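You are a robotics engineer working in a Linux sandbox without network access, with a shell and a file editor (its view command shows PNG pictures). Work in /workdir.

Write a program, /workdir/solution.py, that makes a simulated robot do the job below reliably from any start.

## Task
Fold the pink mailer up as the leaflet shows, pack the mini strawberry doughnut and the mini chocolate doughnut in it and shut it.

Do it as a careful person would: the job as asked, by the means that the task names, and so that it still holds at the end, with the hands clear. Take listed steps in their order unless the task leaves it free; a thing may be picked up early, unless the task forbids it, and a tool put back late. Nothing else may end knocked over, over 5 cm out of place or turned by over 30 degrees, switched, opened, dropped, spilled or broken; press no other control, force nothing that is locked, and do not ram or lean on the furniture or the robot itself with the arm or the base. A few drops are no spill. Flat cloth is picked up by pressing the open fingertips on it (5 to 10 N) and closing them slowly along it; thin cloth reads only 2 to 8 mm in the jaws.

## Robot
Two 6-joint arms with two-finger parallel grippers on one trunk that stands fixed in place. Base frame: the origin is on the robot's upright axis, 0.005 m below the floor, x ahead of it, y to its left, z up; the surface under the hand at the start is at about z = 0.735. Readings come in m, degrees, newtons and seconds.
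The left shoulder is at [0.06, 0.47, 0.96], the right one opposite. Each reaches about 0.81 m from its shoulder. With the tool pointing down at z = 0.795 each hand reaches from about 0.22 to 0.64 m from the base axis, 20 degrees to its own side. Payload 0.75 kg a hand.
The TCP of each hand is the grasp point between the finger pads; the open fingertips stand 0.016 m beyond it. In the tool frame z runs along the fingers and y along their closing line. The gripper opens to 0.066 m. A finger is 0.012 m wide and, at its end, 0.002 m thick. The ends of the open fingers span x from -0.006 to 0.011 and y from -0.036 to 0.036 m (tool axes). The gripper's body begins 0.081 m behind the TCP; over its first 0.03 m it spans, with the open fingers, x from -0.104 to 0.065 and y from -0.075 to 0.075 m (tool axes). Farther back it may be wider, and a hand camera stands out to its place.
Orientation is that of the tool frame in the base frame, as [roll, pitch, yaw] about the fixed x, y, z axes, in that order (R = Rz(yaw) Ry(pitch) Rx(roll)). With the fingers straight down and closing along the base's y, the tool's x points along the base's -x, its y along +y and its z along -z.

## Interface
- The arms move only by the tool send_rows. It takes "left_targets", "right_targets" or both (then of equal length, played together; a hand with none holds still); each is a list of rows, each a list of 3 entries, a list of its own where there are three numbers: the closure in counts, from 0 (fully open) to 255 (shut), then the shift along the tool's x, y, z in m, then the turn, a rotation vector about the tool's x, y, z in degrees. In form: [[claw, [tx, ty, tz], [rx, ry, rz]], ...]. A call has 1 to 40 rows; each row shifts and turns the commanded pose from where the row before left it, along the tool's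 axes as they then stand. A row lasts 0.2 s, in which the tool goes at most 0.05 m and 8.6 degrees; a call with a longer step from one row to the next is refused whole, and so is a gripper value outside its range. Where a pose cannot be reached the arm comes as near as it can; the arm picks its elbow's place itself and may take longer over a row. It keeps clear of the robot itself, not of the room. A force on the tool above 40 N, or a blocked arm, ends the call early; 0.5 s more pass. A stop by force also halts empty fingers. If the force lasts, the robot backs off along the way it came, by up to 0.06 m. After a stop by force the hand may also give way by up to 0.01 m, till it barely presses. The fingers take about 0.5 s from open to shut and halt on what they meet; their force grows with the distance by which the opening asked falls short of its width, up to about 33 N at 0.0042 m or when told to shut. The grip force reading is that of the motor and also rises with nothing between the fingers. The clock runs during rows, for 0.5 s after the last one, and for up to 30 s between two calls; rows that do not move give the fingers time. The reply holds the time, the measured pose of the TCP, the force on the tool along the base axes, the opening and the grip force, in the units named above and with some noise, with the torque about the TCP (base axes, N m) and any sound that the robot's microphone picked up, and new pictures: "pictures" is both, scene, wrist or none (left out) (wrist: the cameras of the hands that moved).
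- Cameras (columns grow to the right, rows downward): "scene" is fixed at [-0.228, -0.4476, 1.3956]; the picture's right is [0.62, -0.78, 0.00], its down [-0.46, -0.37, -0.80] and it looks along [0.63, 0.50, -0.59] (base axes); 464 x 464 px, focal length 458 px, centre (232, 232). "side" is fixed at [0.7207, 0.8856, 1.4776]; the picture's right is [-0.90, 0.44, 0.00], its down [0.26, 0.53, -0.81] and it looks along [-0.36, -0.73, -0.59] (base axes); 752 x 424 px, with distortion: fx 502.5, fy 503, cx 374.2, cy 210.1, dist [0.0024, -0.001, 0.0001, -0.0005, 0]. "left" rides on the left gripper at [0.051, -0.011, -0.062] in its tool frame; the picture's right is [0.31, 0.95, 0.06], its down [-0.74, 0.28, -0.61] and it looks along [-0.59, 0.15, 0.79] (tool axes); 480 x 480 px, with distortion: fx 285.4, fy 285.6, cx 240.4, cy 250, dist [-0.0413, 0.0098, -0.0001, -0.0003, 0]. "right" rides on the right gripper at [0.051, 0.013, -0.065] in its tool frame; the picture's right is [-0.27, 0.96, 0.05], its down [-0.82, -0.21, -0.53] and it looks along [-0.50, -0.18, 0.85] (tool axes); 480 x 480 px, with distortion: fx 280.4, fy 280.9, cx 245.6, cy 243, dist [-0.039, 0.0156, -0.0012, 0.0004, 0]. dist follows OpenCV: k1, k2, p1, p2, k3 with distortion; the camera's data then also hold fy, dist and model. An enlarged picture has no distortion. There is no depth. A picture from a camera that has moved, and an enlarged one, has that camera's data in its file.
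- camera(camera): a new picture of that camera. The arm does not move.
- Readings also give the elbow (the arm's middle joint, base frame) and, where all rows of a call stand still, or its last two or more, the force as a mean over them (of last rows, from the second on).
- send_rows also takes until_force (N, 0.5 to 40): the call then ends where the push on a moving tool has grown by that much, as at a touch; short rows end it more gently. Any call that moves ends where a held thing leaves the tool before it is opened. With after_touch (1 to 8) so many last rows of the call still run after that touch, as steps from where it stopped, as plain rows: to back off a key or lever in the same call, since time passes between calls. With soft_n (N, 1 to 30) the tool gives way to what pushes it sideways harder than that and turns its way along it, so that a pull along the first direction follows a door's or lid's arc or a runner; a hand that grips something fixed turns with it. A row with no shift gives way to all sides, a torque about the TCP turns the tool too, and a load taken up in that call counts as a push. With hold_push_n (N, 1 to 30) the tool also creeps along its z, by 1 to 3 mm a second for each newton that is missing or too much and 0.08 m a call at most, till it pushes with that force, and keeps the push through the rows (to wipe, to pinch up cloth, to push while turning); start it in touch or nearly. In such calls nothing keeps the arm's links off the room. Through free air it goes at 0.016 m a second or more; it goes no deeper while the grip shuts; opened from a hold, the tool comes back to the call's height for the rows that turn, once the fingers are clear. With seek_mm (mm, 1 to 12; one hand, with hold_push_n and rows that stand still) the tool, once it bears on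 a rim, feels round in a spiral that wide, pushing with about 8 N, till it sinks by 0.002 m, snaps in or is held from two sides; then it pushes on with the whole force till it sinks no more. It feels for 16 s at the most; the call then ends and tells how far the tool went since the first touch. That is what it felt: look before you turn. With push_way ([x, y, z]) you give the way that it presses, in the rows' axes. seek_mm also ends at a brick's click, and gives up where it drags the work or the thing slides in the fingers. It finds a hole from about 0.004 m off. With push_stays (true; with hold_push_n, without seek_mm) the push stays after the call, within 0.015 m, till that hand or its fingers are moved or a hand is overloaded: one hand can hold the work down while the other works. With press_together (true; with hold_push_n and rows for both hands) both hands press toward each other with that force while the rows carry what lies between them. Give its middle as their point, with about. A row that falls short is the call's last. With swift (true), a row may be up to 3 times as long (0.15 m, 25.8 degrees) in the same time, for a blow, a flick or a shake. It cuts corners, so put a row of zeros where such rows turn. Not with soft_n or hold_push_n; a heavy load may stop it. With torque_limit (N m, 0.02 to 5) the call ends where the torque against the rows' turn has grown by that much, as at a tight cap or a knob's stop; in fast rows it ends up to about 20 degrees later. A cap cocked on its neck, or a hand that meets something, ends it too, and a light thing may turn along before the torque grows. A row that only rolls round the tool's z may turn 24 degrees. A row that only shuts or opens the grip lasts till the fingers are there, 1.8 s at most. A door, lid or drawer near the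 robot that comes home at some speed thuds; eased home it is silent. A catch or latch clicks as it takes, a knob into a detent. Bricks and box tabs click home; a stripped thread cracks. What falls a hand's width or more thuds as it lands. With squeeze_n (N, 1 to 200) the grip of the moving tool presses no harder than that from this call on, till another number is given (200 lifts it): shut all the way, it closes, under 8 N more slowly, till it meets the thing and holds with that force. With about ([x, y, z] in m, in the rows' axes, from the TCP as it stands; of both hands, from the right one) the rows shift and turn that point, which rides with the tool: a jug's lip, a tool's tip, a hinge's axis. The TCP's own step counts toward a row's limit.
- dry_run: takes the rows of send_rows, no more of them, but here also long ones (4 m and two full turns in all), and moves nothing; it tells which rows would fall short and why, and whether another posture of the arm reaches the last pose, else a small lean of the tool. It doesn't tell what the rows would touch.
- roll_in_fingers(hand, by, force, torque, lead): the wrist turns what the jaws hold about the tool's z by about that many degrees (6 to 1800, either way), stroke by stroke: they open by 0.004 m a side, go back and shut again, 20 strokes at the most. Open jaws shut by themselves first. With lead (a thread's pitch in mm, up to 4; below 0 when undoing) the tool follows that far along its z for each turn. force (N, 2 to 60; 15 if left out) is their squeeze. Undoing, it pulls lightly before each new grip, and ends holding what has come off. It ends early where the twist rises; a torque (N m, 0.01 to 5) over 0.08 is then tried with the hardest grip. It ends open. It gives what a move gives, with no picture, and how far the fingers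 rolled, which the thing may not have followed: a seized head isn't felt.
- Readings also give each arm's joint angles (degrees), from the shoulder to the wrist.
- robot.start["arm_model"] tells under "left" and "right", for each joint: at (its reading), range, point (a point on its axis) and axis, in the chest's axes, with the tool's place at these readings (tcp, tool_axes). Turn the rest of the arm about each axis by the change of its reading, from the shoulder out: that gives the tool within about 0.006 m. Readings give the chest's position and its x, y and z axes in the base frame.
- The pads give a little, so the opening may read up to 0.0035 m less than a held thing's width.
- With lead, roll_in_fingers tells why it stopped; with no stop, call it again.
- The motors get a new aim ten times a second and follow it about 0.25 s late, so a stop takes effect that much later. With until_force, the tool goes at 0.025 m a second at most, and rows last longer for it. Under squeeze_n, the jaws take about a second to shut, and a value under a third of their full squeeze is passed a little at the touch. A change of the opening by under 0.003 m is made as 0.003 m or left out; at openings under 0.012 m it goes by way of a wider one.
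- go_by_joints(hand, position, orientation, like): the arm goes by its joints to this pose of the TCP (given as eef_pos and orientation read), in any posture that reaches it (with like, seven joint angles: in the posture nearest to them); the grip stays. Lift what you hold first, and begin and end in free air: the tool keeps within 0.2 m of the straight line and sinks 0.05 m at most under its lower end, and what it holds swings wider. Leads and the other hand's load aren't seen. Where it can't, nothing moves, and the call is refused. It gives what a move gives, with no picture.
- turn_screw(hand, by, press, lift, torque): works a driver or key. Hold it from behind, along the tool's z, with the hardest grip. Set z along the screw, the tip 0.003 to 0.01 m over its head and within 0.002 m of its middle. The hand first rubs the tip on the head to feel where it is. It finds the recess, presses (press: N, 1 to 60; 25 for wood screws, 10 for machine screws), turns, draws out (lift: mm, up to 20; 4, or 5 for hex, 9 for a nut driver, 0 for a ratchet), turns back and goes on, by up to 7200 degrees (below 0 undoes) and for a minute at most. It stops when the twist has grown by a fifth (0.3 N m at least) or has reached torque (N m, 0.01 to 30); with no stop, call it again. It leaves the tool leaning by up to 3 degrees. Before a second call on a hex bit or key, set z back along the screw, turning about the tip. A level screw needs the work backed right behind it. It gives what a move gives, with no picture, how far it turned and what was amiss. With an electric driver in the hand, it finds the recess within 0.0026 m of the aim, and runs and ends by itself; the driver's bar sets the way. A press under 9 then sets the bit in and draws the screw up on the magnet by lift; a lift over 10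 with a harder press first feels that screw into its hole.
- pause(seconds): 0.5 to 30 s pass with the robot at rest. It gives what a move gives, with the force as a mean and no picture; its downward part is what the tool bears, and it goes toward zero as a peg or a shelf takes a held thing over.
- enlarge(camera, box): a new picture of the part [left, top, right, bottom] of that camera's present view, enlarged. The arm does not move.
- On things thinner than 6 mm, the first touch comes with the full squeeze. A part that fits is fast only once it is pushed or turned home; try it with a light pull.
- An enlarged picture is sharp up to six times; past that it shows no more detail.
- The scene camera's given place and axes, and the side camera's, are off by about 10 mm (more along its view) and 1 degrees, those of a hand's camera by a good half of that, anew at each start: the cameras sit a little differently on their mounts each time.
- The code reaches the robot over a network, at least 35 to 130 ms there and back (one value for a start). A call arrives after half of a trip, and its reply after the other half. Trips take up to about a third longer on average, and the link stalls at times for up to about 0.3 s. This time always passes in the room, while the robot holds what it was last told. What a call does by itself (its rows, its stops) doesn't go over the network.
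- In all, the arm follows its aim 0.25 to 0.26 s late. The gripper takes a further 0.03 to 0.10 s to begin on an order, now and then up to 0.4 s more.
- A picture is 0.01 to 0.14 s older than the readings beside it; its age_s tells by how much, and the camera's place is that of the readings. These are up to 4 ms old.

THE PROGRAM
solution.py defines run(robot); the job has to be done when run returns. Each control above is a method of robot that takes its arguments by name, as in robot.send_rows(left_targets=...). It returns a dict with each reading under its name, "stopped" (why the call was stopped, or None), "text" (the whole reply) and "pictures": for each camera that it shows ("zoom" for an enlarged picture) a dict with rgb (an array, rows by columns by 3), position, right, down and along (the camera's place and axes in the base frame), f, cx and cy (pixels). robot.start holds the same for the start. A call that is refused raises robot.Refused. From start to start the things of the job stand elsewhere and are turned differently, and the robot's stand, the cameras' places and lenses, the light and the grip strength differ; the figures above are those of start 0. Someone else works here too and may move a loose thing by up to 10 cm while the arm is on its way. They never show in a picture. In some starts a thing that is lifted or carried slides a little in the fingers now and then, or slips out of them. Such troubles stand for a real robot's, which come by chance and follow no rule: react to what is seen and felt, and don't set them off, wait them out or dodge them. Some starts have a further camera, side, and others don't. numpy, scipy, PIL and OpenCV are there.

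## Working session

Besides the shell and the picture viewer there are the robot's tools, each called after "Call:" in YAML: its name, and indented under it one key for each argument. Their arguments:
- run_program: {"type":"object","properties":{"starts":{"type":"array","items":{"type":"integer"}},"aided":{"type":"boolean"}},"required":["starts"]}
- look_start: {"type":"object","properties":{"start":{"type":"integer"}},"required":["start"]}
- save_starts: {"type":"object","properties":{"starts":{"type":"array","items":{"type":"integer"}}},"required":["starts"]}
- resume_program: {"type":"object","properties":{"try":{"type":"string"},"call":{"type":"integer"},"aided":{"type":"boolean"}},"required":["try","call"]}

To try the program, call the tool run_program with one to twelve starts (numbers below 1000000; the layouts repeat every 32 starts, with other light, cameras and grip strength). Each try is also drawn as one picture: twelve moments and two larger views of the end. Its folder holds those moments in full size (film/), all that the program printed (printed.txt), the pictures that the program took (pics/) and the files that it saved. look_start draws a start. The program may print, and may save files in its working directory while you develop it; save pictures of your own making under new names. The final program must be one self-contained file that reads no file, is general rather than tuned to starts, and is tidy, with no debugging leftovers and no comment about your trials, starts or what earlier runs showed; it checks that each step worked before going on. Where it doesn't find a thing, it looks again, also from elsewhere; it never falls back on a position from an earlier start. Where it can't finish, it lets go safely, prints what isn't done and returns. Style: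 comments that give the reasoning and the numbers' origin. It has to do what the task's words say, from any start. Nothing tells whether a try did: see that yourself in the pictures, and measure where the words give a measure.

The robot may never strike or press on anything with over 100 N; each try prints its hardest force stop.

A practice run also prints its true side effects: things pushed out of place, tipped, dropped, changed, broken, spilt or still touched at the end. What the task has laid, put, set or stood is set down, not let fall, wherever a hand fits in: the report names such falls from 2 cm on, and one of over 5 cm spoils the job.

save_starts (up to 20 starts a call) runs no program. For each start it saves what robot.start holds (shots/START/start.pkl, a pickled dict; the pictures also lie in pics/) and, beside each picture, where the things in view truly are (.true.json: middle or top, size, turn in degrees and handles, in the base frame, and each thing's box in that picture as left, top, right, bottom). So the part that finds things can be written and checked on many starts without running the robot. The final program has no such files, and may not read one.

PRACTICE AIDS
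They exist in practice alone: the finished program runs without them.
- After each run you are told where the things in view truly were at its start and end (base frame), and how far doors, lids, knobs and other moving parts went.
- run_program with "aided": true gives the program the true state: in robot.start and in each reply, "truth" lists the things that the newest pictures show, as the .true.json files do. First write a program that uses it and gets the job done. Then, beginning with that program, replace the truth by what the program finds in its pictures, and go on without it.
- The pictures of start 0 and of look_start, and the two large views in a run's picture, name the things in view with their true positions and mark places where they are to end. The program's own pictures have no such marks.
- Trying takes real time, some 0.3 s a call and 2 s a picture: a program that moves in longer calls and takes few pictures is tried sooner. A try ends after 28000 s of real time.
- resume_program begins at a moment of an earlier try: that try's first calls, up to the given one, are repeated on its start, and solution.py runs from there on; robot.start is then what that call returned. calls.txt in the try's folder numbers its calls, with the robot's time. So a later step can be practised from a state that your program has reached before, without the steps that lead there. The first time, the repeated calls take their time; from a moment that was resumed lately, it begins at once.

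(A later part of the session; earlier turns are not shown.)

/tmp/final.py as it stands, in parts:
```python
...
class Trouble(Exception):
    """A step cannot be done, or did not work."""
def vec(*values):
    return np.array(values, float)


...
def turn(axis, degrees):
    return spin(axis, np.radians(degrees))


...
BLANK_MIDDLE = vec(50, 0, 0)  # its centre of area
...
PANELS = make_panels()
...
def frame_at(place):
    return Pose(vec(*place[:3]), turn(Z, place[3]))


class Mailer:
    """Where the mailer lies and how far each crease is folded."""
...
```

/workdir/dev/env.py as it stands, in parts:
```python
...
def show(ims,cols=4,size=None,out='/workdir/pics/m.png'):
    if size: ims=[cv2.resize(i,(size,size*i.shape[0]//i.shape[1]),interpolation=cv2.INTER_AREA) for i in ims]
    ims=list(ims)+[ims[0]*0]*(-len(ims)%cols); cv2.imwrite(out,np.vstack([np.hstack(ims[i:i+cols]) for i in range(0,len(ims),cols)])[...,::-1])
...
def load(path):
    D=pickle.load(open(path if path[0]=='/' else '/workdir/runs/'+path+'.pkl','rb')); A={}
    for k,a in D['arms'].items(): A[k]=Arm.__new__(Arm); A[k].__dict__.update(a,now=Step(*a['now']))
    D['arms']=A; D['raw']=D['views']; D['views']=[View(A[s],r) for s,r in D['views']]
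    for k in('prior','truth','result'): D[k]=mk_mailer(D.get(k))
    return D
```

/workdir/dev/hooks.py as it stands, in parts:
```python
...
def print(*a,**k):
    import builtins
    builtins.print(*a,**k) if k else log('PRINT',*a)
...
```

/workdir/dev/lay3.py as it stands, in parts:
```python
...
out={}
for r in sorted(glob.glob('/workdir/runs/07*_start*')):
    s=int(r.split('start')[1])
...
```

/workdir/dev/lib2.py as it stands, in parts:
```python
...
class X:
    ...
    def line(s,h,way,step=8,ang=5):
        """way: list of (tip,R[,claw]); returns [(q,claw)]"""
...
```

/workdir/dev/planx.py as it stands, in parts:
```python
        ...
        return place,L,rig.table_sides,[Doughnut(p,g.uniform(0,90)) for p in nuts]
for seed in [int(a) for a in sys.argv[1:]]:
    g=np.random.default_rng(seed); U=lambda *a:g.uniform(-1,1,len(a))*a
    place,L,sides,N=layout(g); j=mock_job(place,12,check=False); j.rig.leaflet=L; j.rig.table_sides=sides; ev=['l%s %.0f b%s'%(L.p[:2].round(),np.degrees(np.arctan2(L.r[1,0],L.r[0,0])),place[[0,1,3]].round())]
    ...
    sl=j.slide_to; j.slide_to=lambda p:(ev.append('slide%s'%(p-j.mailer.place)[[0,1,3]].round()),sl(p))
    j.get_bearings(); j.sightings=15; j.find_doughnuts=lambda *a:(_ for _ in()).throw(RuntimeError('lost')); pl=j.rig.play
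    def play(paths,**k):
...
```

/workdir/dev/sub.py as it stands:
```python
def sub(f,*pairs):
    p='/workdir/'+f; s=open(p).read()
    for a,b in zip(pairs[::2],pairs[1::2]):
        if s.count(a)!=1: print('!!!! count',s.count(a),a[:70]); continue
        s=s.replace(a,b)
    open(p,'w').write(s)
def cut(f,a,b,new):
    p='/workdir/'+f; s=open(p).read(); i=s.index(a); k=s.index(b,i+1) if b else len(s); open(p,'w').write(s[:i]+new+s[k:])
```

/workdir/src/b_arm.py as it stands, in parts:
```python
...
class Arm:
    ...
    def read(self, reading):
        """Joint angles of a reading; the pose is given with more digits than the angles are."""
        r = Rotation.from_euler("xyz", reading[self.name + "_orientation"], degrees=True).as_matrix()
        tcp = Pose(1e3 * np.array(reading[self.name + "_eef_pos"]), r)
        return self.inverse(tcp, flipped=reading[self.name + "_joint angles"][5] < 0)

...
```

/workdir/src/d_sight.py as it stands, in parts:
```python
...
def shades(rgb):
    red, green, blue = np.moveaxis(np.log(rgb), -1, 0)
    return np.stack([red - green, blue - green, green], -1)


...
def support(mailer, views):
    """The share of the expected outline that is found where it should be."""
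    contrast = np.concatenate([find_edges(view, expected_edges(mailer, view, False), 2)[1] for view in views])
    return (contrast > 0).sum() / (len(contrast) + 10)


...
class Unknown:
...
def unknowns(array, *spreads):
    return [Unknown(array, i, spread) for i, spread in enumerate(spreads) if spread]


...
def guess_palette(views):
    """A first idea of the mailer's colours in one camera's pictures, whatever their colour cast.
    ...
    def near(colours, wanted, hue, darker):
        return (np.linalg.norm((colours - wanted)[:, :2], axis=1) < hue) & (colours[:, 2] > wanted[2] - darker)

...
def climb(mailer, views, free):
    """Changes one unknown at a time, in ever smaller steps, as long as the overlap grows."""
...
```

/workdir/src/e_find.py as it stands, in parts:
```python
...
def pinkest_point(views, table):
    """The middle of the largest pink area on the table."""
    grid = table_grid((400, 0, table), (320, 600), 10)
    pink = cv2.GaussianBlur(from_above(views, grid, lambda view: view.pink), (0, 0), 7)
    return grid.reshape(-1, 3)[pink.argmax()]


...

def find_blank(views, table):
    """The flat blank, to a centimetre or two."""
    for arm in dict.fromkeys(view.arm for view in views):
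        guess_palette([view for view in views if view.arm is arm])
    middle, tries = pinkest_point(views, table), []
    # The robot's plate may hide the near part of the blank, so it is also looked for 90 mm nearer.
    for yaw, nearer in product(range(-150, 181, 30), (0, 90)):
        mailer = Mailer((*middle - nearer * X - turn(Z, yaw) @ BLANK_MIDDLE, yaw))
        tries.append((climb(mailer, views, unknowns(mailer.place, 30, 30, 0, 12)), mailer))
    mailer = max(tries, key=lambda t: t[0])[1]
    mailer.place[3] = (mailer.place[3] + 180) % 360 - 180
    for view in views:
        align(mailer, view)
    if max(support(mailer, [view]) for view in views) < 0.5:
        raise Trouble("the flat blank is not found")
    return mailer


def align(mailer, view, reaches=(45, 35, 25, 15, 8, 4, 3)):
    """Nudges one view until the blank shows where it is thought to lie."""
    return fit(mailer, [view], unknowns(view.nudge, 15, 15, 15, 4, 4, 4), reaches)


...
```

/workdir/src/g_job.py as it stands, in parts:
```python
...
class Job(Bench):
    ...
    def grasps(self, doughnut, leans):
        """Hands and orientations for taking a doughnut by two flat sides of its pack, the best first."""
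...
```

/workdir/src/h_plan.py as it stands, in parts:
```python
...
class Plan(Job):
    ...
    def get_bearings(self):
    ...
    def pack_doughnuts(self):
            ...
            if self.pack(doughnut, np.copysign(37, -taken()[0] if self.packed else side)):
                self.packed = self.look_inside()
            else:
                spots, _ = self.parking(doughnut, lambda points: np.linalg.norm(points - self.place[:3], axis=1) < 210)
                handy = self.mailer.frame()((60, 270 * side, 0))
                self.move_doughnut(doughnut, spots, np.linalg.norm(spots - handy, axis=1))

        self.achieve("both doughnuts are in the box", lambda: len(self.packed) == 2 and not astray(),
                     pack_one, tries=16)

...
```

```bash
cd /workdir; cat src/d_sight.py; grep -n "cal_" -B8 -A8 dev/hooks.py | cut -c1-220
```

```text
# ---------------------------------------------------------------- seeing

DARK = 48  # the robot is darker than this in every channel
# Colours are sorted into cells by the logarithms of red over green, of blue over green, and of green.
COLOUR_CELLS, FIRST_CELL, CELL_SIZE = (40, 40, 26), vec(-0.4, -1, 2.5), vec(0.04, 0.04, 0.125)


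def sample(image, pixels, outside=0.0):
    """The image's values at an array (1-D or 2-D) of pixel positions."""
    grid = np.asarray(pixels, np.float32)
    values = cv2.remap(image, grid.reshape(-1, grid.shape[-2], 2), None, cv2.INTER_LINEAR, borderValue=outside)
    return values.reshape(grid.shape[:-1] + image.shape[2:])


def shades(rgb):
    red, green, blue = np.moveaxis(np.log(rgb), -1, 0)
    return np.stack([red - green, blue - green, green], -1)


def colour_bins(rgb):
    cells = ((shades(rgb) - FIRST_CELL) / CELL_SIZE).astype(int)
    return np.ravel_multi_index(np.moveaxis(cells, -1, 0), COLOUR_CELLS, mode="clip")


class View:
    """One picture of a hand camera."""

    def __init__(self, arm, reply):
        picture = reply["pictures"][arm.name]
        self.arm, self.q = arm, arm.read(reply)
        axes = np.column_stack([picture[k] for k in ("right", "down", "along")])
        self.mount = arm.tcp(self.q).inverse() * Pose(1e3 * np.array(picture["position"]), axes)
        self.nudge = np.zeros(6)  # lets the view be matched on its own while the arm's errors are unknown
        self.focal = vec(picture["f"], picture.get("fy", picture["f"]))
        self.centre = vec(picture["cx"], picture["cy"]) - 0.5
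        self.distortion = picture.get("dist", np.zeros(5))[:4]
        self.rgb = cv2.GaussianBlur(picture["rgb"].astype(np.float32), (0, 0), 0.8) + 4
        # Cut edges of the card are dark too, but thinner than any part of the robot.
        dark = cv2.morphologyEx((self.rgb.max(2) < DARK).astype(np.uint8), cv2.MORPH_OPEN, np.ones((5, 5)))
        self.open = 1 - cv2.dilate(dark | self.plate(), np.ones((5, 5))).astype(np.float32)
        self.colours = colour_bins(self.rgb)
        self.pink = None if arm.palette is None else arm.palette[self.colours]

    def pose(self):
        return self.arm.true_tcp(self.q) * self.mount * small_motion(self.arm.camera_error + self.nudge)

    def plate(self):
        """The pixels that the robot's plate may hide, which is too light to be told by its colour."""
        camera, (rows, columns) = self.pose(), np.indices(self.rgb.shape[:2], np.float32)
        rays = np.dstack([(np.dstack([columns, rows]) - self.centre) / self.focal, np.ones_like(rows)]) @ camera.r.T
        run = rays[..., 0] / np.maximum(-rays[..., 2], 1e-3)
        ahead = np.minimum(*[run * max(camera.p[2] - z, 0) for z in (PLATE_LOW, PLATE_TOP)])
        return camera.p[0] + ahead < PLATE_FRONT + 12

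    def project(self, points):
        return self.pixels(self.pose().inverse()(points))

    def pixels(self, seen):
        """Pixel positions of points given in the camera's axes."""
        k1, k2, p1, p2 = self.distortion
        x, y = (np.clip(seen[..., i] / np.maximum(seen[..., 2], 1), -20, 20) for i in (0, 1))
        rr = np.minimum(x * x + y * y, 3)
        gain = 1 + k1 * rr + k2 * rr * rr + 2 * (p1 * y + p2 * x)
        return np.stack([x * gain + p2 * rr, y * gain + p1 * rr], -1) * self.focal + self.centre


def edge_samples():
    """Points every 4 mm along the panels' outlines: their panel, place and outward direction."""
    rows = []
    for k, panel in enumerate(PANELS.values()):
        corners = np.array(panel.outline, np.float32)
        sense = np.sign(cv2.contourArea(corners, oriented=True))
        for a, b in zip(corners, np.roll(corners, -1, 0)):
            count, (du, dv) = int(np.linalg.norm(b - a) / 4), sense * unit(b - a)
            rows += [(k, *(a + (b - a) * (i + 0.5) / count), 0, dv, -du, 0) for i in range(count)]
    rows = np.array(rows)
    return rows[:, 0].astype(int), rows[:, 1:4], rows[:, 4:]


def panel_chart():
    """For each square millimetre of the flat blank, the number of its panel."""
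    chart = np.full((600, 600), -1, np.int32)
    for k, panel in enumerate(PANELS.values()):
        cv2.fillPoly(chart, [np.rint(np.array(panel.outline) + 300).astype(np.int32)], k)
    return chart.T


EDGE_PANEL, EDGE_POINT, EDGE_OUT = edge_samples()
CHART = panel_chart()
Edges = namedtuple("Edges", "panel point pixel normal")


def panels_seen(mailer, view):
    """The panels' turns and shifts in the camera's axes, as arrays."""
    camera = view.pose().inverse()
    poses = mailer.panel_poses().values()
    return camera.r @ np.array([pose.r for pose in poses]), camera([pose.p for pose in poses])


def placed(turns, shifts, panel, point):
    return np.einsum("nij,nj->ni", turns[panel], point) + shifts[panel]


def first_hit(turns, eyes, faces, rays):
    """The number of the panel that each ray meets first, or -1."""
    local = rays @ turns
    depth = (faces - eyes[:, 2])[:, None] / (local[..., 2] + 1e-9)
    cell = np.clip(eyes[:, None, :2] + depth[..., None] * local[..., :2] + 300.5, 0, 599).astype(int)
    met = (CHART[cell[..., 0], cell[..., 1]] == np.arange(len(turns))[:, None]) & (depth > 0)
    return np.where(met.any(0), np.where(met, depth, np.inf).argmin(0), -1)


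def expected_edges(mailer, view, inner):
    """The mailer's outline as it should show in the view; with `inner`, also edges before other panels."""
    turns, shifts = panels_seen(mailer, view)
    eyes = -np.einsum("nji,nj->ni", turns, shifts)
    faces = CARD * (eyes[:, 2] > CARD / 2)
    point = EDGE_POINT + faces[EDGE_PANEL, None] * Z
    seen = placed(turns, shifts, EDGE_PANEL, point)
    pixel = view.pixels(seen)
    along, out = (view.pixels(placed(turns, shifts, EDGE_PANEL, point + step)) - pixel
                  for step in (np.cross(Z, EDGE_OUT), EDGE_OUT))
    normal = along[:, ::-1] * (1, -1) / (np.linalg.norm(along, axis=1)[:, None] + 1e-9)
    normal *= np.sign((normal * out).sum(1))[:, None]
    rays, aside = seen / np.maximum(seen[:, 2:], 1), np.pad(normal / view.focal, ((0, 0), (0, 1)))
    shows = first_hit(turns, eyes, faces, rays - 3 * aside) == EDGE_PANEL
    beyond = first_hit(turns, eyes, faces, rays + 4 * aside)
    flush = np.abs((turns[beyond, :, 2] * turns[EDGE_PANEL, :, 2]).sum(1)) > 0.9
    shows &= (beyond < 0) | (inner & ~flush)
    shows &= (seen[:, 2] > 40) & (sample(view.open, pixel) > 0.99)
    return Edges(EDGE_PANEL[shows], point[shows], pixel[shows], normal[shows])


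def find_edges(view, edges, reach):
    """How far (px) along its normal each edge is found from where it was expected, and its contrast (0: not found)."""
    if not len(edges.panel):
        return np.zeros((2, 0))
    step = 0.25 if reach < 6 else 1.0
    offsets = np.arange(-reach - 3, reach + 3.01, step)
    line = edges.pixel[:, None] + edges.normal[:, None] * offsets[:, None]
    if reach < 6:
        rgb = sample(view.rgb, line)
        slope = np.linalg.norm(gaussian_filter1d(rgb, 0.7 / step, axis=1, order=1), axis=2) / step
        strength = slope / (np.linalg.norm(rgb, axis=2).max(1)[:, None] + 1)
        by_card = sum(sample(view.pink, line + beside * edges.normal[:, None]) for beside in (-2.5, 2.5)) > 0.3
    else:
        strength = -gaussian_filter1d(sample(view.pink, line), 2, axis=1, order=1) / 3
        by_card = True
    peak = (strength >= np.roll(strength, 1, 1)) & (strength >= np.roll(strength, -1, 1)) & (strength > 0.03)
    merit = strength * (1 - 0.4 * np.abs(offsets) / reach) * (peak & by_card & (np.abs(offsets) <= reach))
    found, contrast = offsets[merit.argmax(1)], merit.max(1)
    for beside in (-3, 3):
        contrast *= sample(view.open, edges.pixel + edges.normal * (found + beside)[:, None]) > 0.99
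    return found, contrast


def match(mailer, view, reach):
    """The edges that are found, with the pixels at which they are."""
    edges = expected_edges(mailer, view, inner=reach < 6)
    found, contrast = find_edges(view, edges, reach)
    edges = edges._replace(pixel=edges.pixel + edges.normal * found[:, None])
    return Edges(*(column[contrast > 0] for column in edges))


def misfit(mailer, view, edges):
    seen = placed(*panels_seen(mailer, view), edges.panel, edges.point)
    return ((view.pixels(seen) - edges.pixel) * edges.normal).sum(1)


def support(mailer, views):
    """The share of the expected outline that is found where it should be."""
    contrast = np.concatenate([find_edges(view, expected_edges(mailer, view, False), 2)[1] for view in views])
    return (contrast > 0).sum() / (len(contrast) + 10)


def scan(mailer, views, name, expected):
    """Sets a crease to the angle at which the edges off its line show best, preferring the expected angle a little.

    A contrast of 0.1 is a clear edge; grain and print give about a third of that by chance.
    """
    def evidence(angle):
        mailer.angles[name], total = angle, -abs(angle - expected) / 6
        for view in views:
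            edges = expected_edges(mailer, view, True)
            off_line = np.abs((edges.point - (*panel.pivot, 0)) @ np.cross(panel.axis, Z)) > 1
            total += (np.minimum(find_edges(view, edges, 2)[1] / 0.1, 1) - 0.35) @ off_line
        return total

    panel = PANELS[name]
    mailer.angles[name] = max([mailer.angles[name], *np.arange(-6.0, 120, 3)], key=evidence)


class Unknown:
    """An entry of an array or a dict that a fit may change, and by about how much."""

    def __init__(self, holder, key, spread):
        self.holder, self.key, self.spread, self.expected = holder, key, spread, holder[key]

    def add(self, change):
        self.holder[self.key] += change * self.spread

    def stray(self):
        return (self.holder[self.key] - self.expected) / self.spread


def unknowns(array, *spreads):
    return [Unknown(array, i, spread) for i, spread in enumerate(spreads) if spread]


def adjust(mailer, matches, free, noise, rounds=3):
    """Robust Gauss-Newton steps that lay the model on the matched edges; `noise` is in pixels."""
    def errors():
        return np.concatenate([misfit(mailer, view, edges) for view, edges in matches.items()]) / noise

    for _ in range(rounds):
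        error, columns = errors(), []
        for unknown in free:
            unknown.add(1e-3)
            columns.append((errors() - error) / 1e-3)
            unknown.add(-1e-3)
        slopes, stray = np.array(columns), vec(*[unknown.stray() for unknown in free])
        change = np.zeros(len(free))
        for _ in range(8):
            # Neighbouring samples err alike, so each counts for a fifth.
            weighted = slopes * 0.2 / (1 + (error + change @ slopes)**2)
            change = -np.linalg.solve(weighted @ slopes.T + np.eye(len(free)), weighted @ error + stray)
        for unknown, amount in zip(free, change):
            unknown.add(amount)


def fit(mailer, views, free, reaches):
    """Matches and adjusts in turn, each time looking less far from the model's edges."""
    for reach in reaches:
        matches = {view: match(mailer, view, reach) for view in views}
        adjust(mailer, matches, free, reach / 5, rounds=1)
    return matches


def covers(mailer, views, shrink=1):
    """For each view the mask of the pixels that the model covers, made smaller by `shrink`."""
    poses = mailer.panel_poses()
    corners = [poses[name]([(u, v, CARD / 2) for u, v in panel.outline]) for name, panel in PANELS.items()]
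    ends, corners = np.cumsum([len(c) for c in corners])[:-1], np.vstack(corners)
    for view in views:
        mask = np.zeros(view.open[::shrink, ::shrink].shape, np.uint8)
        for polygon in np.split((16 / shrink * view.project(corners)).astype(np.int32), ends):
            cv2.fillPoly(mask, [polygon], 1, shift=4)
        yield view, mask


def overlap(mailer, views):
    """How many more pink pixels than others the model covers, at a quarter of the resolution."""
    return sum((mask * (2 * view.pink[::4, ::4] - 1) * view.open[::4, ::4]).sum()
               for view, mask in covers(mailer, views, 4))


def set_palette(views, palette):
    views[0].arm.palette = palette.astype(np.float32)
    for view in views:
        view.pink = view.arm.palette[view.colours]


def guess_palette(views):
    """A first idea of the mailer's colours in one camera's pictures, whatever their colour cast.

    The brightest of the near greys is the leaflet's paper. The card is a good half as bright
    in green, and has 30 % more red and 9 % more blue to it.
    """
    def near(colours, wanted, hue, darker):
        return (np.linalg.norm((colours - wanted)[:, :2], axis=1) < hue) & (colours[:, 2] > wanted[2] - darker)

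    def typical(colours, guess):
        return np.median(np.vstack([colours, guess]), axis=0)

    colours, grey = shades(np.vstack([view.rgb[view.open > 0] for view in views])), vec(0.02, -0.09, 5)
    greys = colours[near(colours, grey, 0.22, 1.2)]
    card = typical(greys[np.argsort(greys[:, 2])[-len(colours) // 25:]], grey) + (0.26, 0.085, -0.42)
    for hue in (0.1, 0.06):
        card = typical(colours[near(colours, card, hue, 0.3)], card)
    cells = FIRST_CELL + CELL_SIZE * (np.argwhere(np.ones(COLOUR_CELLS)) + 0.5)
    set_palette(views, near(cells, card, 0.12, 0.8))


def update_palette(views):
    card, room = (gaussian_filter(counts.reshape(COLOUR_CELLS), (1, 1, 0.5)).ravel()
                  for counts in views[0].arm.colour_counts)
    set_palette(views, card / (card + room + 1e-5 * card.sum() + 1e-9))


def on_and_beside(mailer, views, margin):
    """For each view the pixels that lie on the mailer, and those beside it, by a margin in pixels."""
    patch = np.ones((2 * margin + 1, 2 * margin + 1))
    for view, mask in covers(mailer, views):
        yield view, cv2.erode(mask, patch) * view.open > 0, cv2.dilate(mask, patch) == 0


def learn_palette(mailer, views):
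    """Learns from one camera's views of the flat blank which colours are the mailer's."""
    card, room = views[0].arm.colour_counts = np.zeros((2, np.prod(COLOUR_CELLS)))
    for view, on, beside in on_and_beside(mailer, views, 12):
        lit = view.rgb[on]
        # Panels that stand up later get less light, and show a deeper pink.
        for shade, depth in product(np.linspace(-1.3, 0.1, 12), (0, 0.2, 0.4)):
            shaded = lit * np.exp(shade * vec(1 - depth, 1, 1))
            card += np.bincount(colour_bins(shaded), minlength=card.size) * np.exp(3 * shade) / 6
        room += np.bincount(view.colours[beside], minlength=room.size)
    update_palette(views)


def extend_palette(mailer, views):
    """Adds the colours that the panels show as they stand now: turned from the light, they are darker than foreseen."""
    for view, *parts in on_and_beside(mailer, views, 4):
        for counts, part in zip(view.arm.colour_counts, parts):
            counts += np.bincount(view.colours[part], minlength=counts.size)
        update_palette([view])


def climb(mailer, views, free):
    """Changes one unknown at a time, in ever smaller steps, as long as the overlap grows."""
    best = overlap(mailer, views)
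    for step in (1, 0.5, 0.25, 0.12):
        before = -np.inf
        while best > before:
            before = best
            for unknown in free:
                for change in (step, -step):
                    unknown.add(change)
                    score = overlap(mailer, views)
                    if score > best + 2:
                        best = score
                        break
                    unknown.add(-change)
    return best
```

```bash
cd /workdir; python3 - <<'E'
import cv2,glob,numpy as np
fs=sorted(glob.glob('runs/076_start169/pics/0[0-2][0-9]_[lr]*.png'))[2:10]
ims=[cv2.resize(cv2.imread(f),(320,320),interpolation=cv2.INTER_AREA) for f in fs]
cv2.imwrite('pics/m.png',np.vstack([np.hstack(ims[0::2]),np.hstack(ims[1::2])]))
E
```

```text
(no output)
```

View /workdir/pics/m.png

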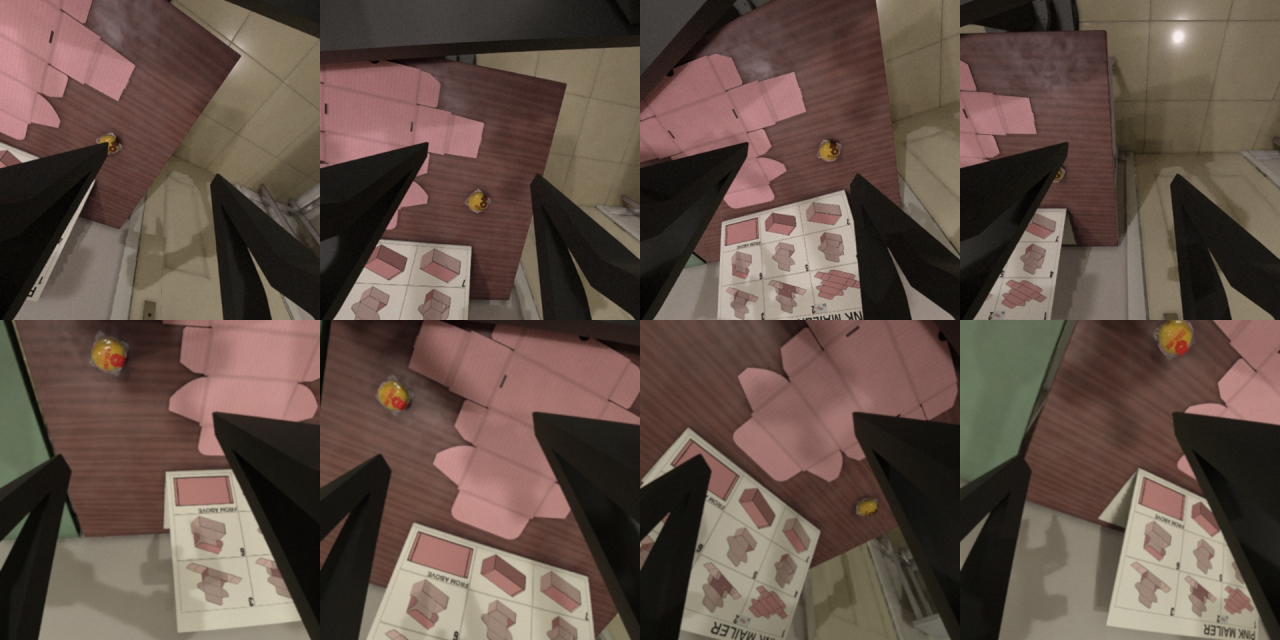

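```bash
cd /workdir; grep -n "cal" dev/hooks.py | cut -c1-260; cat > dev/fbk.py <<'E'
exec(open('/workdir/dev/env.py').read())
D=load('076_start169/cal_0024'); V=D['views']
for a in dict.fromkeys(v.arm for v in V): guess_palette([v for v in V if v.arm is a])
ims=[]
for v in V:
    im=v.rgb.copy(); im[...,1]+=90*v.pink*v.open; ims.append(np.clip(im,0,255).astype('u1'))
show(ims[0::2]+ims[1::2],4,280)
for v,ps in((V[2],[(60,200),(200,120),(280,250)]),(V[3],[(300,200),(100,200),(100,40)])):
    print([shades(v.rgb[y-5:y+5,x-5:x+5].mean((0,1))) for x,y in ps])
E
python3 dev/fbk.py; ls shots | wc -l; ls runs/*/cal_*.pkl | wc -l
```

```text
96:    def find_and_calibrate(s,*a):
97:        try: r=super().find_and_calibrate(*a)
98:        finally: s.dump('cal')
99:        L=s.rig.leaflet; log('cal',s.mailer.place,'leaflet',L and (L.p.round(),np.degrees(np.arctan2(L.r[1,0],L.r[0,0])).round()))
[array([0.34, 0.01, 4.86], dtype=float32), array([ 0.28, -0.05,  4.23], dtype=float32), array([ 0.4 , -0.11,  4.18], dtype=float32)]
[array([ 0.33, -0.05,  4.75], dtype=float32), array([ 0.29, -0.12,  4.41], dtype=float32), array([ 0.42, -0.11,  3.58], dtype=float32)]
32
107
```

View /workdir/pics/m.png

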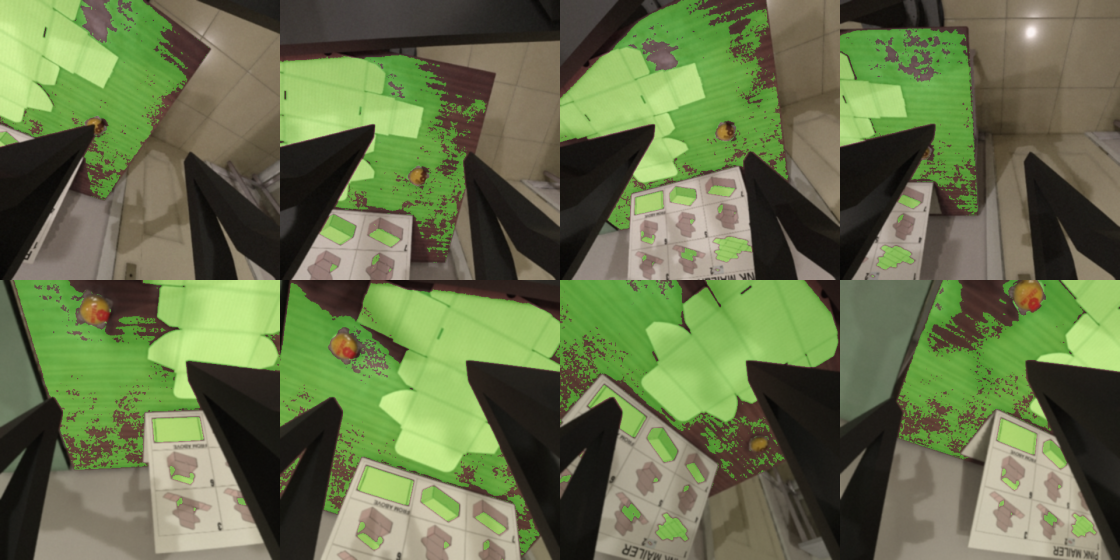

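```bash
cd /workdir; pkill -f planx.py; cp /tmp/p1 /tmp/p1.old; cp /tmp/p2 /tmp/p2.old; python3 - <<'E'
exec(open('/workdir/dev/sub.py').read())
sub('src/d_sight.py','''def guess_palette(views):''','''def guess_palette(views, shadow):''',
'''    in green, and has 30 % more red and 9 % more blue to it.
''','''    in green, and has 30 % more red and 9 % more blue to it. It may be darker by the logarithm `shadow`.
''','near(cells, card, 0.12, 0.8)','near(cells, card, 0.12, shadow)')
cut('src/e_find.py','def find_blank','def align','''def match_blank(views, table, shadow):
    """The flat blank where it covers the most pink, and how much of its outline each view then shows."""
    for arm in dict.fromkeys(view.arm for view in views):
        guess_palette([view for view in views if view.arm is arm], shadow)
    for view in views:
        view.nudge[:] = 0
    middle, tries = pinkest_point(views, table), []
    # The robot's plate may hide the near part of the blank, so it is also looked for 90 mm nearer.
    for yaw, nearer in product(range(-150, 181, 30), (0, 90)):
        mailer = Mailer((*middle - nearer * X - turn(Z, yaw) @ BLANK_MIDDLE, yaw))
        tries.append((climb(mailer, views, unknowns(mailer.place, 30, 30, 0, 12)), mailer))
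    mailer = max(tries, key=lambda t: t[0])[1]
    mailer.place[3] = (mailer.place[3] + 180) % 360 - 180
    for view in views:
        align(mailer, view)
    return mailer, [support(mailer, [view]) for view in views]


def find_blank(views, table):
    """The flat blank, to a centimetre or two."""
    mailer, shares = match_blank(views, table, 0.8)
    if max(shares) < 0.5:
        raise Trouble("the flat blank is not found")
    return mailer


''')
E
cat > dev/fbk.py <<'E'
exec(open('/workdir/dev/env.py').read())
fs=sorted(glob.glob('/workdir/runs/07*/cal_*.pkl'))[int(sys.argv[1])::2]
for f in fs[::-1]:
    D=load(f); V=D['views'][:8]; out=[]
    for a in D['arms'].values(): a.q_error[:]=0; a.base_error[:]=0; a.camera_error[:]=0
    for sh in(.8,.45,.3,.2):
        m,S=match_blank(V,735,sh); out.append('%s %.2f/%.2f'%(m.place[[0,1,3]].round().astype(int),np.mean(S),max(S)))
    print(f[14:-4],*out,flush=True)
E
export OMP_NUM_THREADS=1; (timeout 570 python3 dev/fbk.py 0 > /tmp/f0 & timeout 570 python3 dev/fbk.py 1 > /tmp/f1; wait); cat /tmp/f0 /tmp/f1 | sed 's/\[[^]]*\] //g; s/_start/_/; s/cal_0//' | paste - - 
```

```text
076_185/102 0.88/0.94 0.87/0.94 0.85/0.94 0.83/0.94	076_182/093 0.81/0.95 0.81/0.95 0.80/0.95 0.72/0.94
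076_174/081 0.67/0.96 0.67/0.96 0.67/0.96 0.65/0.95	076_169/286 0.14/0.30 0.78/0.96 0.74/0.95 0.70/0.92
076_169/220 0.13/0.20 0.91/0.94 0.89/0.94 0.87/0.94	076_169/024 0.14/0.22 0.88/0.94 0.85/0.94 0.85/0.94
075_97/099 0.89/0.94 0.89/0.93 0.88/0.94 0.85/0.94	075_156/309 0.88/0.94 0.87/0.94 0.85/0.94 0.83/0.93
075_150/292 0.91/0.94 0.87/0.93 0.85/0.91 0.83/0.91	075_146/253 0.92/0.96 0.92/0.96 0.92/0.96 0.89/0.96
075_145/093 0.90/0.95 0.89/0.95 0.83/0.93 0.81/0.93	075_142/081 0.75/0.95 0.75/0.95 0.71/0.95 0.67/0.94
075_131/102 0.91/0.95 0.91/0.95 0.85/0.94 0.80/0.93	075_129/099 0.84/0.94 0.85/0.94 0.77/0.89 0.71/0.89
074_97/099 0.89/0.94 0.89/0.94 0.88/0.94 0.86/0.94	074_125/235 0.91/0.95 0.91/0.95 0.91/0.95 0.90/0.95
074_118/292 0.86/0.94 0.83/0.94 0.77/0.93 0.78/0.93	074_116/102 0.91/0.96 0.91/0.96 0.89/0.94 0.88/0.92
074_110/081 0.77/0.95 0.76/0.95 0.73/0.95 0.70/0.95	074_107/087 0.87/0.95 0.87/0.95 0.87/0.95 0.87/0.95
074_102/102 0.89/0.94 0.85/0.94 0.83/0.94 0.79/0.94	074_100/102 0.90/0.93 0.89/0.92 0.88/0.92 0.81/0.90
073_92/081 0.91/0.96 0.90/0.95 0.87/0.95 0.87/0.95	073_90/081 0.78/0.96 0.78/0.96 0.76/0.96 0.72/0.92
073_80/096 0.79/0.97 0.79/0.94 0.77/0.92 0.69/0.90	073_76/102 0.93/0.97 0.93/0.97 0.91/0.97 0.90/0.95
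073_73/102 0.86/0.94 0.86/0.94 0.85/0.94 0.83/0.94	073_64/315 0.89/0.95 0.89/0.95 0.87/0.95 0.83/0.95
073_53/102 0.89/0.95 0.86/0.88 0.84/0.88 0.79/0.88	073_49/090 0.90/0.96 0.89/0.95 0.83/0.92 0.80/0.90
070_59/102 0.91/0.96 0.90/0.96 0.88/0.96 0.86/0.96	070_55/102 0.90/0.94 0.90/0.93 0.90/0.93 0.89/0.93
070_53/048 0.90/0.96 0.87/0.93 0.83/0.90 0.80/0.89	070_51/102 0.89/0.93 0.88/0.93 0.88/0.93 0.82/0.92
070_50/084 0.90/0.96 0.89/0.95 0.86/0.94 0.85/0.94	070_49/090 0.89/0.96 0.87/0.95 0.82/0.92 0.80/0.92
070_40/102 0.89/0.93 0.89/0.93 0.87/0.91 0.81/0.86	070_33/099 0.89/0.95 0.88/0.95 0.85/0.94 0.81/0.94
076_184/102 0.90/0.94 0.85/0.93 0.84/0.93 0.78/0.90	076_174/253 0.78/0.95 0.80/0.95 0.80/0.95 0.76/0.95
076_173/102 0.85/0.95 0.84/0.95 0.82/0.94 0.77/0.85	076_169/244 0.14/0.20 0.91/0.94 0.87/0.94 0.87/0.94
076_169/126 0.37/0.87 0.88/0.94 0.86/0.94 0.86/0.94	075_98/102 0.91/0.94 0.90/0.94 0.88/0.94 0.84/0.94
075_158/093 0.87/0.95 0.87/0.94 0.86/0.93 0.84/0.93	075_156/081 0.80/0.95 0.79/0.94 0.78/0.93 0.77/0.93
075_150/090 0.89/0.95 0.89/0.94 0.87/0.93 0.78/0.87	075_146/081 0.88/0.95 0.88/0.95 0.87/0.94 0.84/0.92
075_142/253 0.79/0.93 0.78/0.92 0.76/0.92 0.77/0.92	075_138/102 0.88/0.95 0.88/0.95 0.86/0.95 0.84/0.95
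075_130/102 0.90/0.95 0.90/0.95 0.88/0.93 0.88/0.93	074_98/102 0.91/0.95 0.90/0.95 0.88/0.95 0.84/0.95
074_127/102 0.89/0.95 0.88/0.93 0.87/0.93 0.83/0.93	074_125/090 0.86/0.95 0.85/0.95 0.85/0.95 0.84/0.93
074_118/090 0.86/0.93 0.86/0.93 0.81/0.93 0.79/0.93	074_110/282 0.87/0.95 0.87/0.95 0.89/0.95 0.87/0.91
074_107/232 0.88/0.96 0.88/0.96 0.88/0.96 0.88/0.96	074_103/099 0.88/0.94 0.87/0.94 0.75/0.94 0.75/0.94
074_101/102 0.88/0.95 0.88/0.95 0.87/0.94 0.85/0.94	073_92/309 0.90/0.93 0.91/0.93 0.90/0.93 0.90/0.94
073_90/253 0.91/0.95 0.88/0.94 0.87/0.92 0.85/0.89	073_89/102 0.87/0.94 0.86/0.94 0.86/0.94 0.84/0.94
073_79/102 0.92/0.96 0.92/0.96 0.92/0.96 0.91/0.96	073_74/102 0.88/0.93 0.86/0.93 0.83/0.92 0.69/0.92
073_67/102 0.91/0.94 0.92/0.94 0.90/0.94 0.88/0.93	073_64/087 0.88/0.96 0.87/0.96 0.85/0.95 0.84/0.95
073_49/235 0.91/0.96 0.86/0.90 0.83/0.90 0.79/0.90	070_62/096 0.89/0.94 0.89/0.94 0.87/0.94 0.85/0.94
070_56/102 0.90/0.95 0.90/0.95 0.86/0.95 0.86/0.95	070_53/090 0.79/0.96 0.76/0.95 0.72/0.95 0.69/0.94
070_53/024 0.89/0.96 0.87/0.89 0.84/0.89 0.79/0.89	070_50/256 0.93/0.97 0.93/0.97 0.93/0.97 0.89/0.97
070_49/235 0.90/0.96 0.87/0.91 0.83/0.90 0.79/0.88	070_45/102 0.89/0.95 0.88/0.95 0.88/0.95 0.84/0.94
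070_38/102 0.78/0.94 0.87/0.95 0.87/0.94 0.83/0.92	
```

```bash
cd /workdir; python3 - <<'E'
exec(open('/workdir/dev/sub.py').read())
cut('src/e_find.py','def match_blank','def align','''def cover_pink(views, table):
    """The flat blank at the place where it covers the most pink."""
    middle, tries = pinkest_point(views, table), []
    # The robot's plate may hide the near part of the blank, so it is also looked for 90 mm nearer.
    for yaw, nearer in product(range(-150, 181, 30), (0, 90)):
        mailer = Mailer((*middle - nearer * X - turn(Z, yaw) @ BLANK_MIDDLE, yaw))
        tries.append((climb(mailer, views, unknowns(mailer.place, 30, 30, 0, 12)), mailer))
    mailer = max(tries, key=lambda t: t[0])[1]
    mailer.place[3] = (mailer.place[3] + 180) % 360 - 180
    return mailer


def find_blank(views, table):
    """The flat blank, to a centimetre or two. A table may have the card's hue, so several shadow depths are tried."""
    for shadow in (0.45, 0.2, 0.8):
        for arm in dict.fromkeys(view.arm for view in views):
            guess_palette([view for view in views if view.arm is arm], shadow)
        mailer = cover_pink(views, table)
        for view in views:
            align(mailer, view)
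        if np.mean([support(mailer, [view]) for view in views]) > 0.5:
            return mailer
        for view in views:
            view.nudge[:] = 0
    raise Trouble("the flat blank is not found")


''')
import cv2,glob,numpy as np
R={}
for r in glob.glob('runs/07*_start*'):
    s=int(r.split('start')[1]); f=r+'/pics/000_scene.png'
    R[s]=f
for s in range(32): R[s]=glob.glob('shots/%d/pics/*scene.png'%s)[0]
ims=[]
for s in sorted(R,key=lambda s:(s%32,s)):
    im=cv2.imread(R[s])
    if im is None: continue
    im=cv2.resize(im[250:,200:],(100,81),interpolation=cv2.INTER_AREA); cv2.putText(im,'%d/%d'%(s%32,s),(2,12),0,.4,(255,255,255)); ims.append(im)
ims+=[ims[0]*0]*(-len(ims)%12)
cv2.imwrite('pics/m.png',np.vstack([np.hstack(ims[i:i+12]) for i in range(0,len(ims),12)]))
E
```

```text
(no output)
```

View /workdir/pics/m.png

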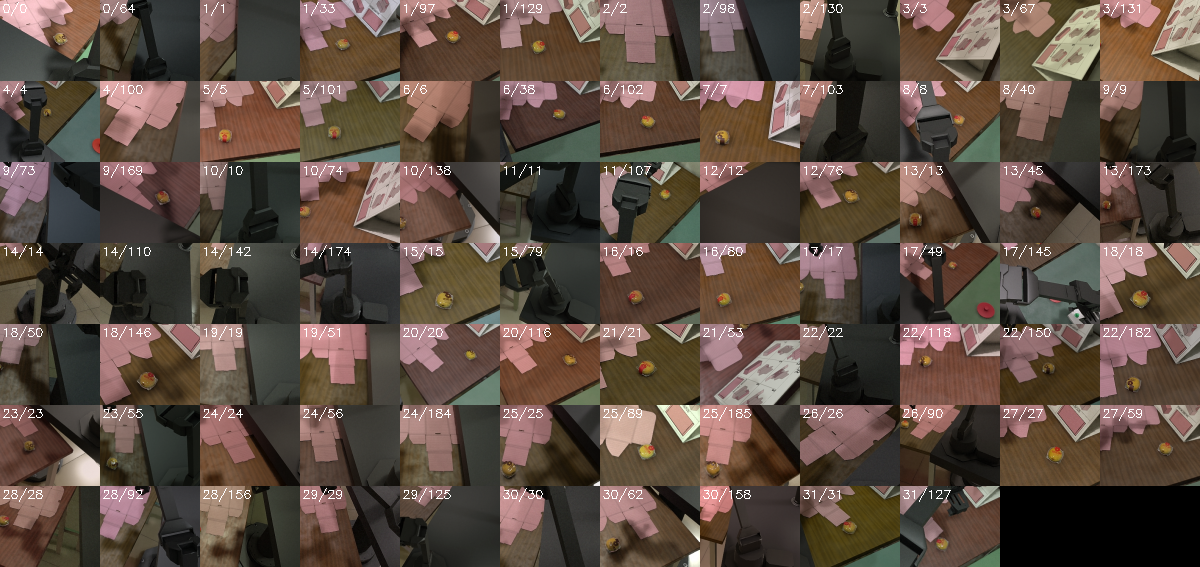

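```bash
cd /workdir; python3 - <<'E'
s=open('/workdir/dev/planx.py').read()
s=s.replace("for seed in [","IM=[]\nfor seed in [")
s+='''
    if os.environ.get('DRAW'):
        im=np.full((330,420,3),255,'u1'); px=lambda P:np.rint((vec(210,290)-np.array(P)[...,1::-1]/3)).astype(np.int32)
        cv2.fillPoly(im,[px(L([(-440,sides[0],0),(160,sides[0],0),(160,sides[1],0),(-440,sides[1],0)]))],(220,200,160)); cv2.line(im,*map(tuple,px(L([(0,-210,0),(0,210,0)])).tolist()),(0,0,0),2); cv2.line(im,*map(tuple,px([(168,-600),(168,600)]).tolist()),(90,90,90),1)
        for pl_,c in((place,(255,0,200)),(j.place,(0,0,255))):
            for k,pn in PANELS.items():
                if c[2]==200 or k=='floor' or k[0] in('outer','inner'): cv2.polylines(im,[px(frame_at(pl_)([(*o,0) for o in pn.outline]))],True,c,1)
        for d in N: cv2.circle(im,tuple(px(d.p).tolist()),9,(255,120,0),-1)
        for d in j.doughnuts: cv2.circle(im,tuple(px(d.p).tolist()),9,(0,120,0),2)
        cv2.putText(im,'%d side %d'%(seed,j.side),(4,16),0,.5,(0,0,0)); IM.append(im); builtins.print([d.p[:2].round() for d in N])
if IM: show(IM,3)
'''
open('/workdir/dev/planx.py','w').write(s)
E
export OMP_NUM_THREADS=1; sed -i 's/tries=16)/tries=16)/' src/h_plan.py; DRAW=1 timeout 570 python3 dev/planx.py 90 97 145 281 226 267 | cut -c1-200
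```

```text
90 l[657 232] 6 b[348 187  8] place [354 45] side 1 ! there is no room within reach to put a doughnu 
    move_one:144<achieve:37<clear_the_way:149<slide:155<achieve:37<set_out:162 lost
[array([420., 451.]), array([607.,  18.])]
97 l[605 255] 11 b[312 162 19] place [354 45] side 1 ! there is no room within reach to put a doughnu 
    move_one:144<achieve:37<clear_the_way:149<slide:155<achieve:37<set_out:162 lost
[array([577.,   4.]), array([418., 456.])]
145 l[635 -189] -14 b[342 -105 -18] place [360  0] side -1 ! there is no room within reach to put a doughnu ! there is no room to hold the blank down ! it is not so that the blank is at the work pla 
    move_one:144<achieve:37<clear_the_way:149<slide:155<achieve:37<set_out:162 lost
[array([ 365., -379.]), array([612.,  21.])]
281 l[627 196] 8 b[343 140 21] place [360 45] side 1 ! there is no room within reach to put a doughnu ! there is no room to hold the blank down ! it is not so that the blank is at the work pla 
    move_one:144<achieve:37<clear_the_way:149<slide:155<achieve:37<set_out:162 lost
[array([549.,  28.]), array([446., 412.])]
226 l[631 195] 16 b[338 94 15] place [366 30] side 1 slide[-28 -64 -15] ! there is no room within reach to put a doughnu 
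    pack_one:230<achieve:37<pack_doughnuts:249 lost
[array([675., -53.]), array([516., 489.])]
267 l[629 153] 10 b[331 165 10] place [360 30] side 1 slide[-21 -135 -10] ! there is no room within reach to put a doughnu 
    pack_one:230<achieve:37<pack_doughnuts:249 lost
[array([560., 455.]), array([ 668., -111.])]
```

View /workdir/pics/m.png

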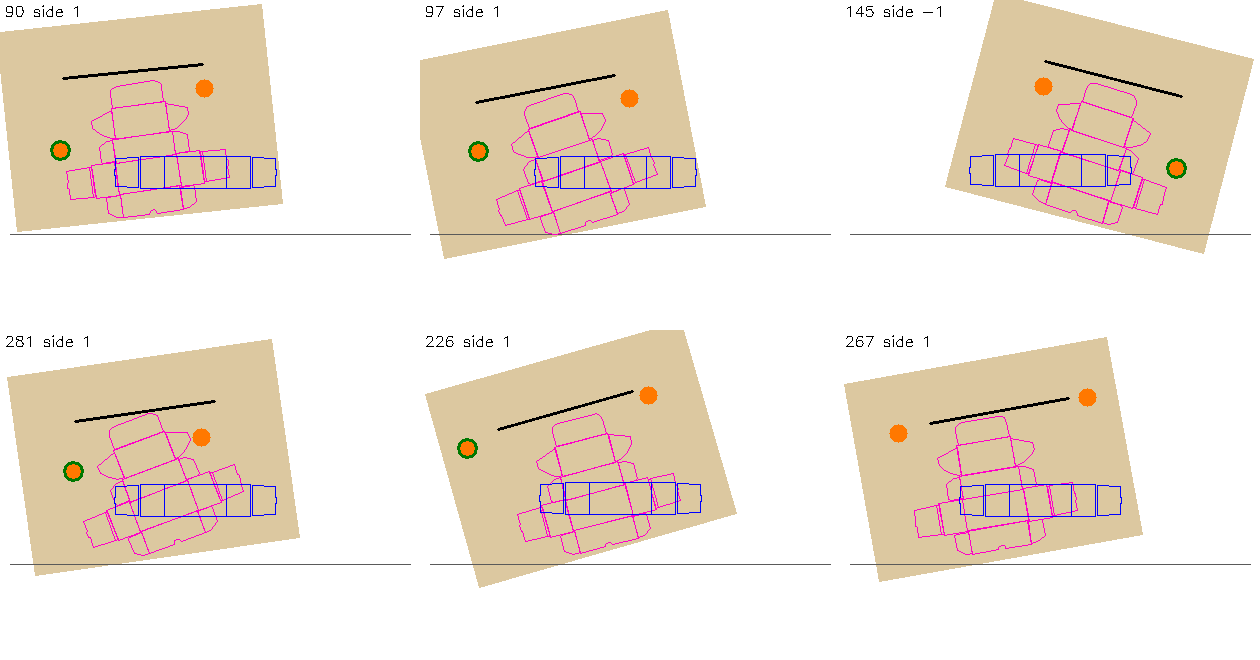

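```bash
cd /workdir; export OMP_NUM_THREADS=1; python3 - <<'E'
s=open('/workdir/dev/planx.py').read()
s=s.replace("    j.get_bearings();","""    def pa(d,sp,pa=pa):
        G=j.grasps(d,(0,15,-15,28,-28,40,-40)); builtins.print('  put',d.p.round(),'far',[round(np.linalg.norm((d.p-a.shoulder)[:2])) for a in j.rig.arms.values()],'grasps',[h.arm.side for h,r in G],'with50',[h.arm.side for h,r in j.grasps(d,(50,-50))],'spots',len(sp),sp[:60:20,:2].tolist()); pa(d,sp)
    j.get_bearings();""")
open('/tmp/px2.py','w').write(s)
E
timeout 570 python3 /tmp/px2.py 90 97 145 281 226 267 | cut -c1-260
```

```text
  put [606.  18. 723.] far [709, 733] grasps [] with50 [] spots 60 [[520.0, -140.0], [560.0, -100.0], [590.0, -80.0]]
90 l[657 232] 6 b[348 187  8] place [354 45] side 1 ! there is no room within reach to put a doughnu 
    move_one:144<achieve:37<clear_the_way:149<slide:155<achieve:37<set_out:162 lost
  put [578.   5. 733.] far [696, 703] grasps [1] with50 [-1, 1] spots 43 [[530.0, -120.0], [580.0, -80.0], [440.0, -130.0]]
97 l[605 255] 11 b[312 162 19] place [354 45] side 1 ! there is no room within reach to put a doughnu 
    move_one:144<achieve:37<clear_the_way:149<slide:155<achieve:37<set_out:162 lost
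  put [612.  20. 724.] far [713, 738] grasps [] with50 [] spots 60 [[540.0, 160.0], [560.0, 200.0], [510.0, 200.0]]
145 l[635 -189] -14 b[342 -105 -18] place [360  0] side -1 ! there is no room within reach to put a doughnu ! there is no room to hold the blank down ! it is not so that the blank is at the work pla 
    move_one:144<achieve:37<clear_the_way:149<slide:155<achieve:37<set_out:162 lost
  put [550.  28. 728.] far [660, 698] grasps [1, 1, 1, 1, 1, 1, 1, 1, 1, 1, 1, 1, 1, 1, 1] with50 [-1, 1, 1, 1, 1, 1] spots 60 [[520.0, -140.0], [530.0, -170.0], [560.0, -160.0]]
281 l[627 196] 8 b[343 140 21] place [360 45] side 1 ! there is no room within reach to put a doughnu ! there is no room to hold the blank down ! it is not so that the blank is at the work pla 
    move_one:144<achieve:37<clear_the_way:149<slide:155<achieve:37<set_out:162 lost
  put [675. -54. 723.] far [808, 742] grasps [] with50 [] spots 60 [[440.0, -230.0], [460.0, -210.0], [420.0, -190.0]]
226 l[631 195] 16 b[338 94 15] place [366 30] side 1 slide[-28 -64 -15] ! there is no room within reach to put a doughnu 
    pack_one:230<achieve:37<pack_doughnuts:249 lost
  put [ 667. -112.  720.] far [840, 704] grasps [] with50 [-1] spots 60 [[410.0, -200.0], [450.0, -180.0], [330.0, -190.0]]
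267 l[629 153] 10 b[331 165 10] place [360 30] side 1 slide[-21 -135 -10] ! there is no room within reach to put a doughnu 
    pack_one:230<achieve:37<pack_doughnuts:249 lost
```

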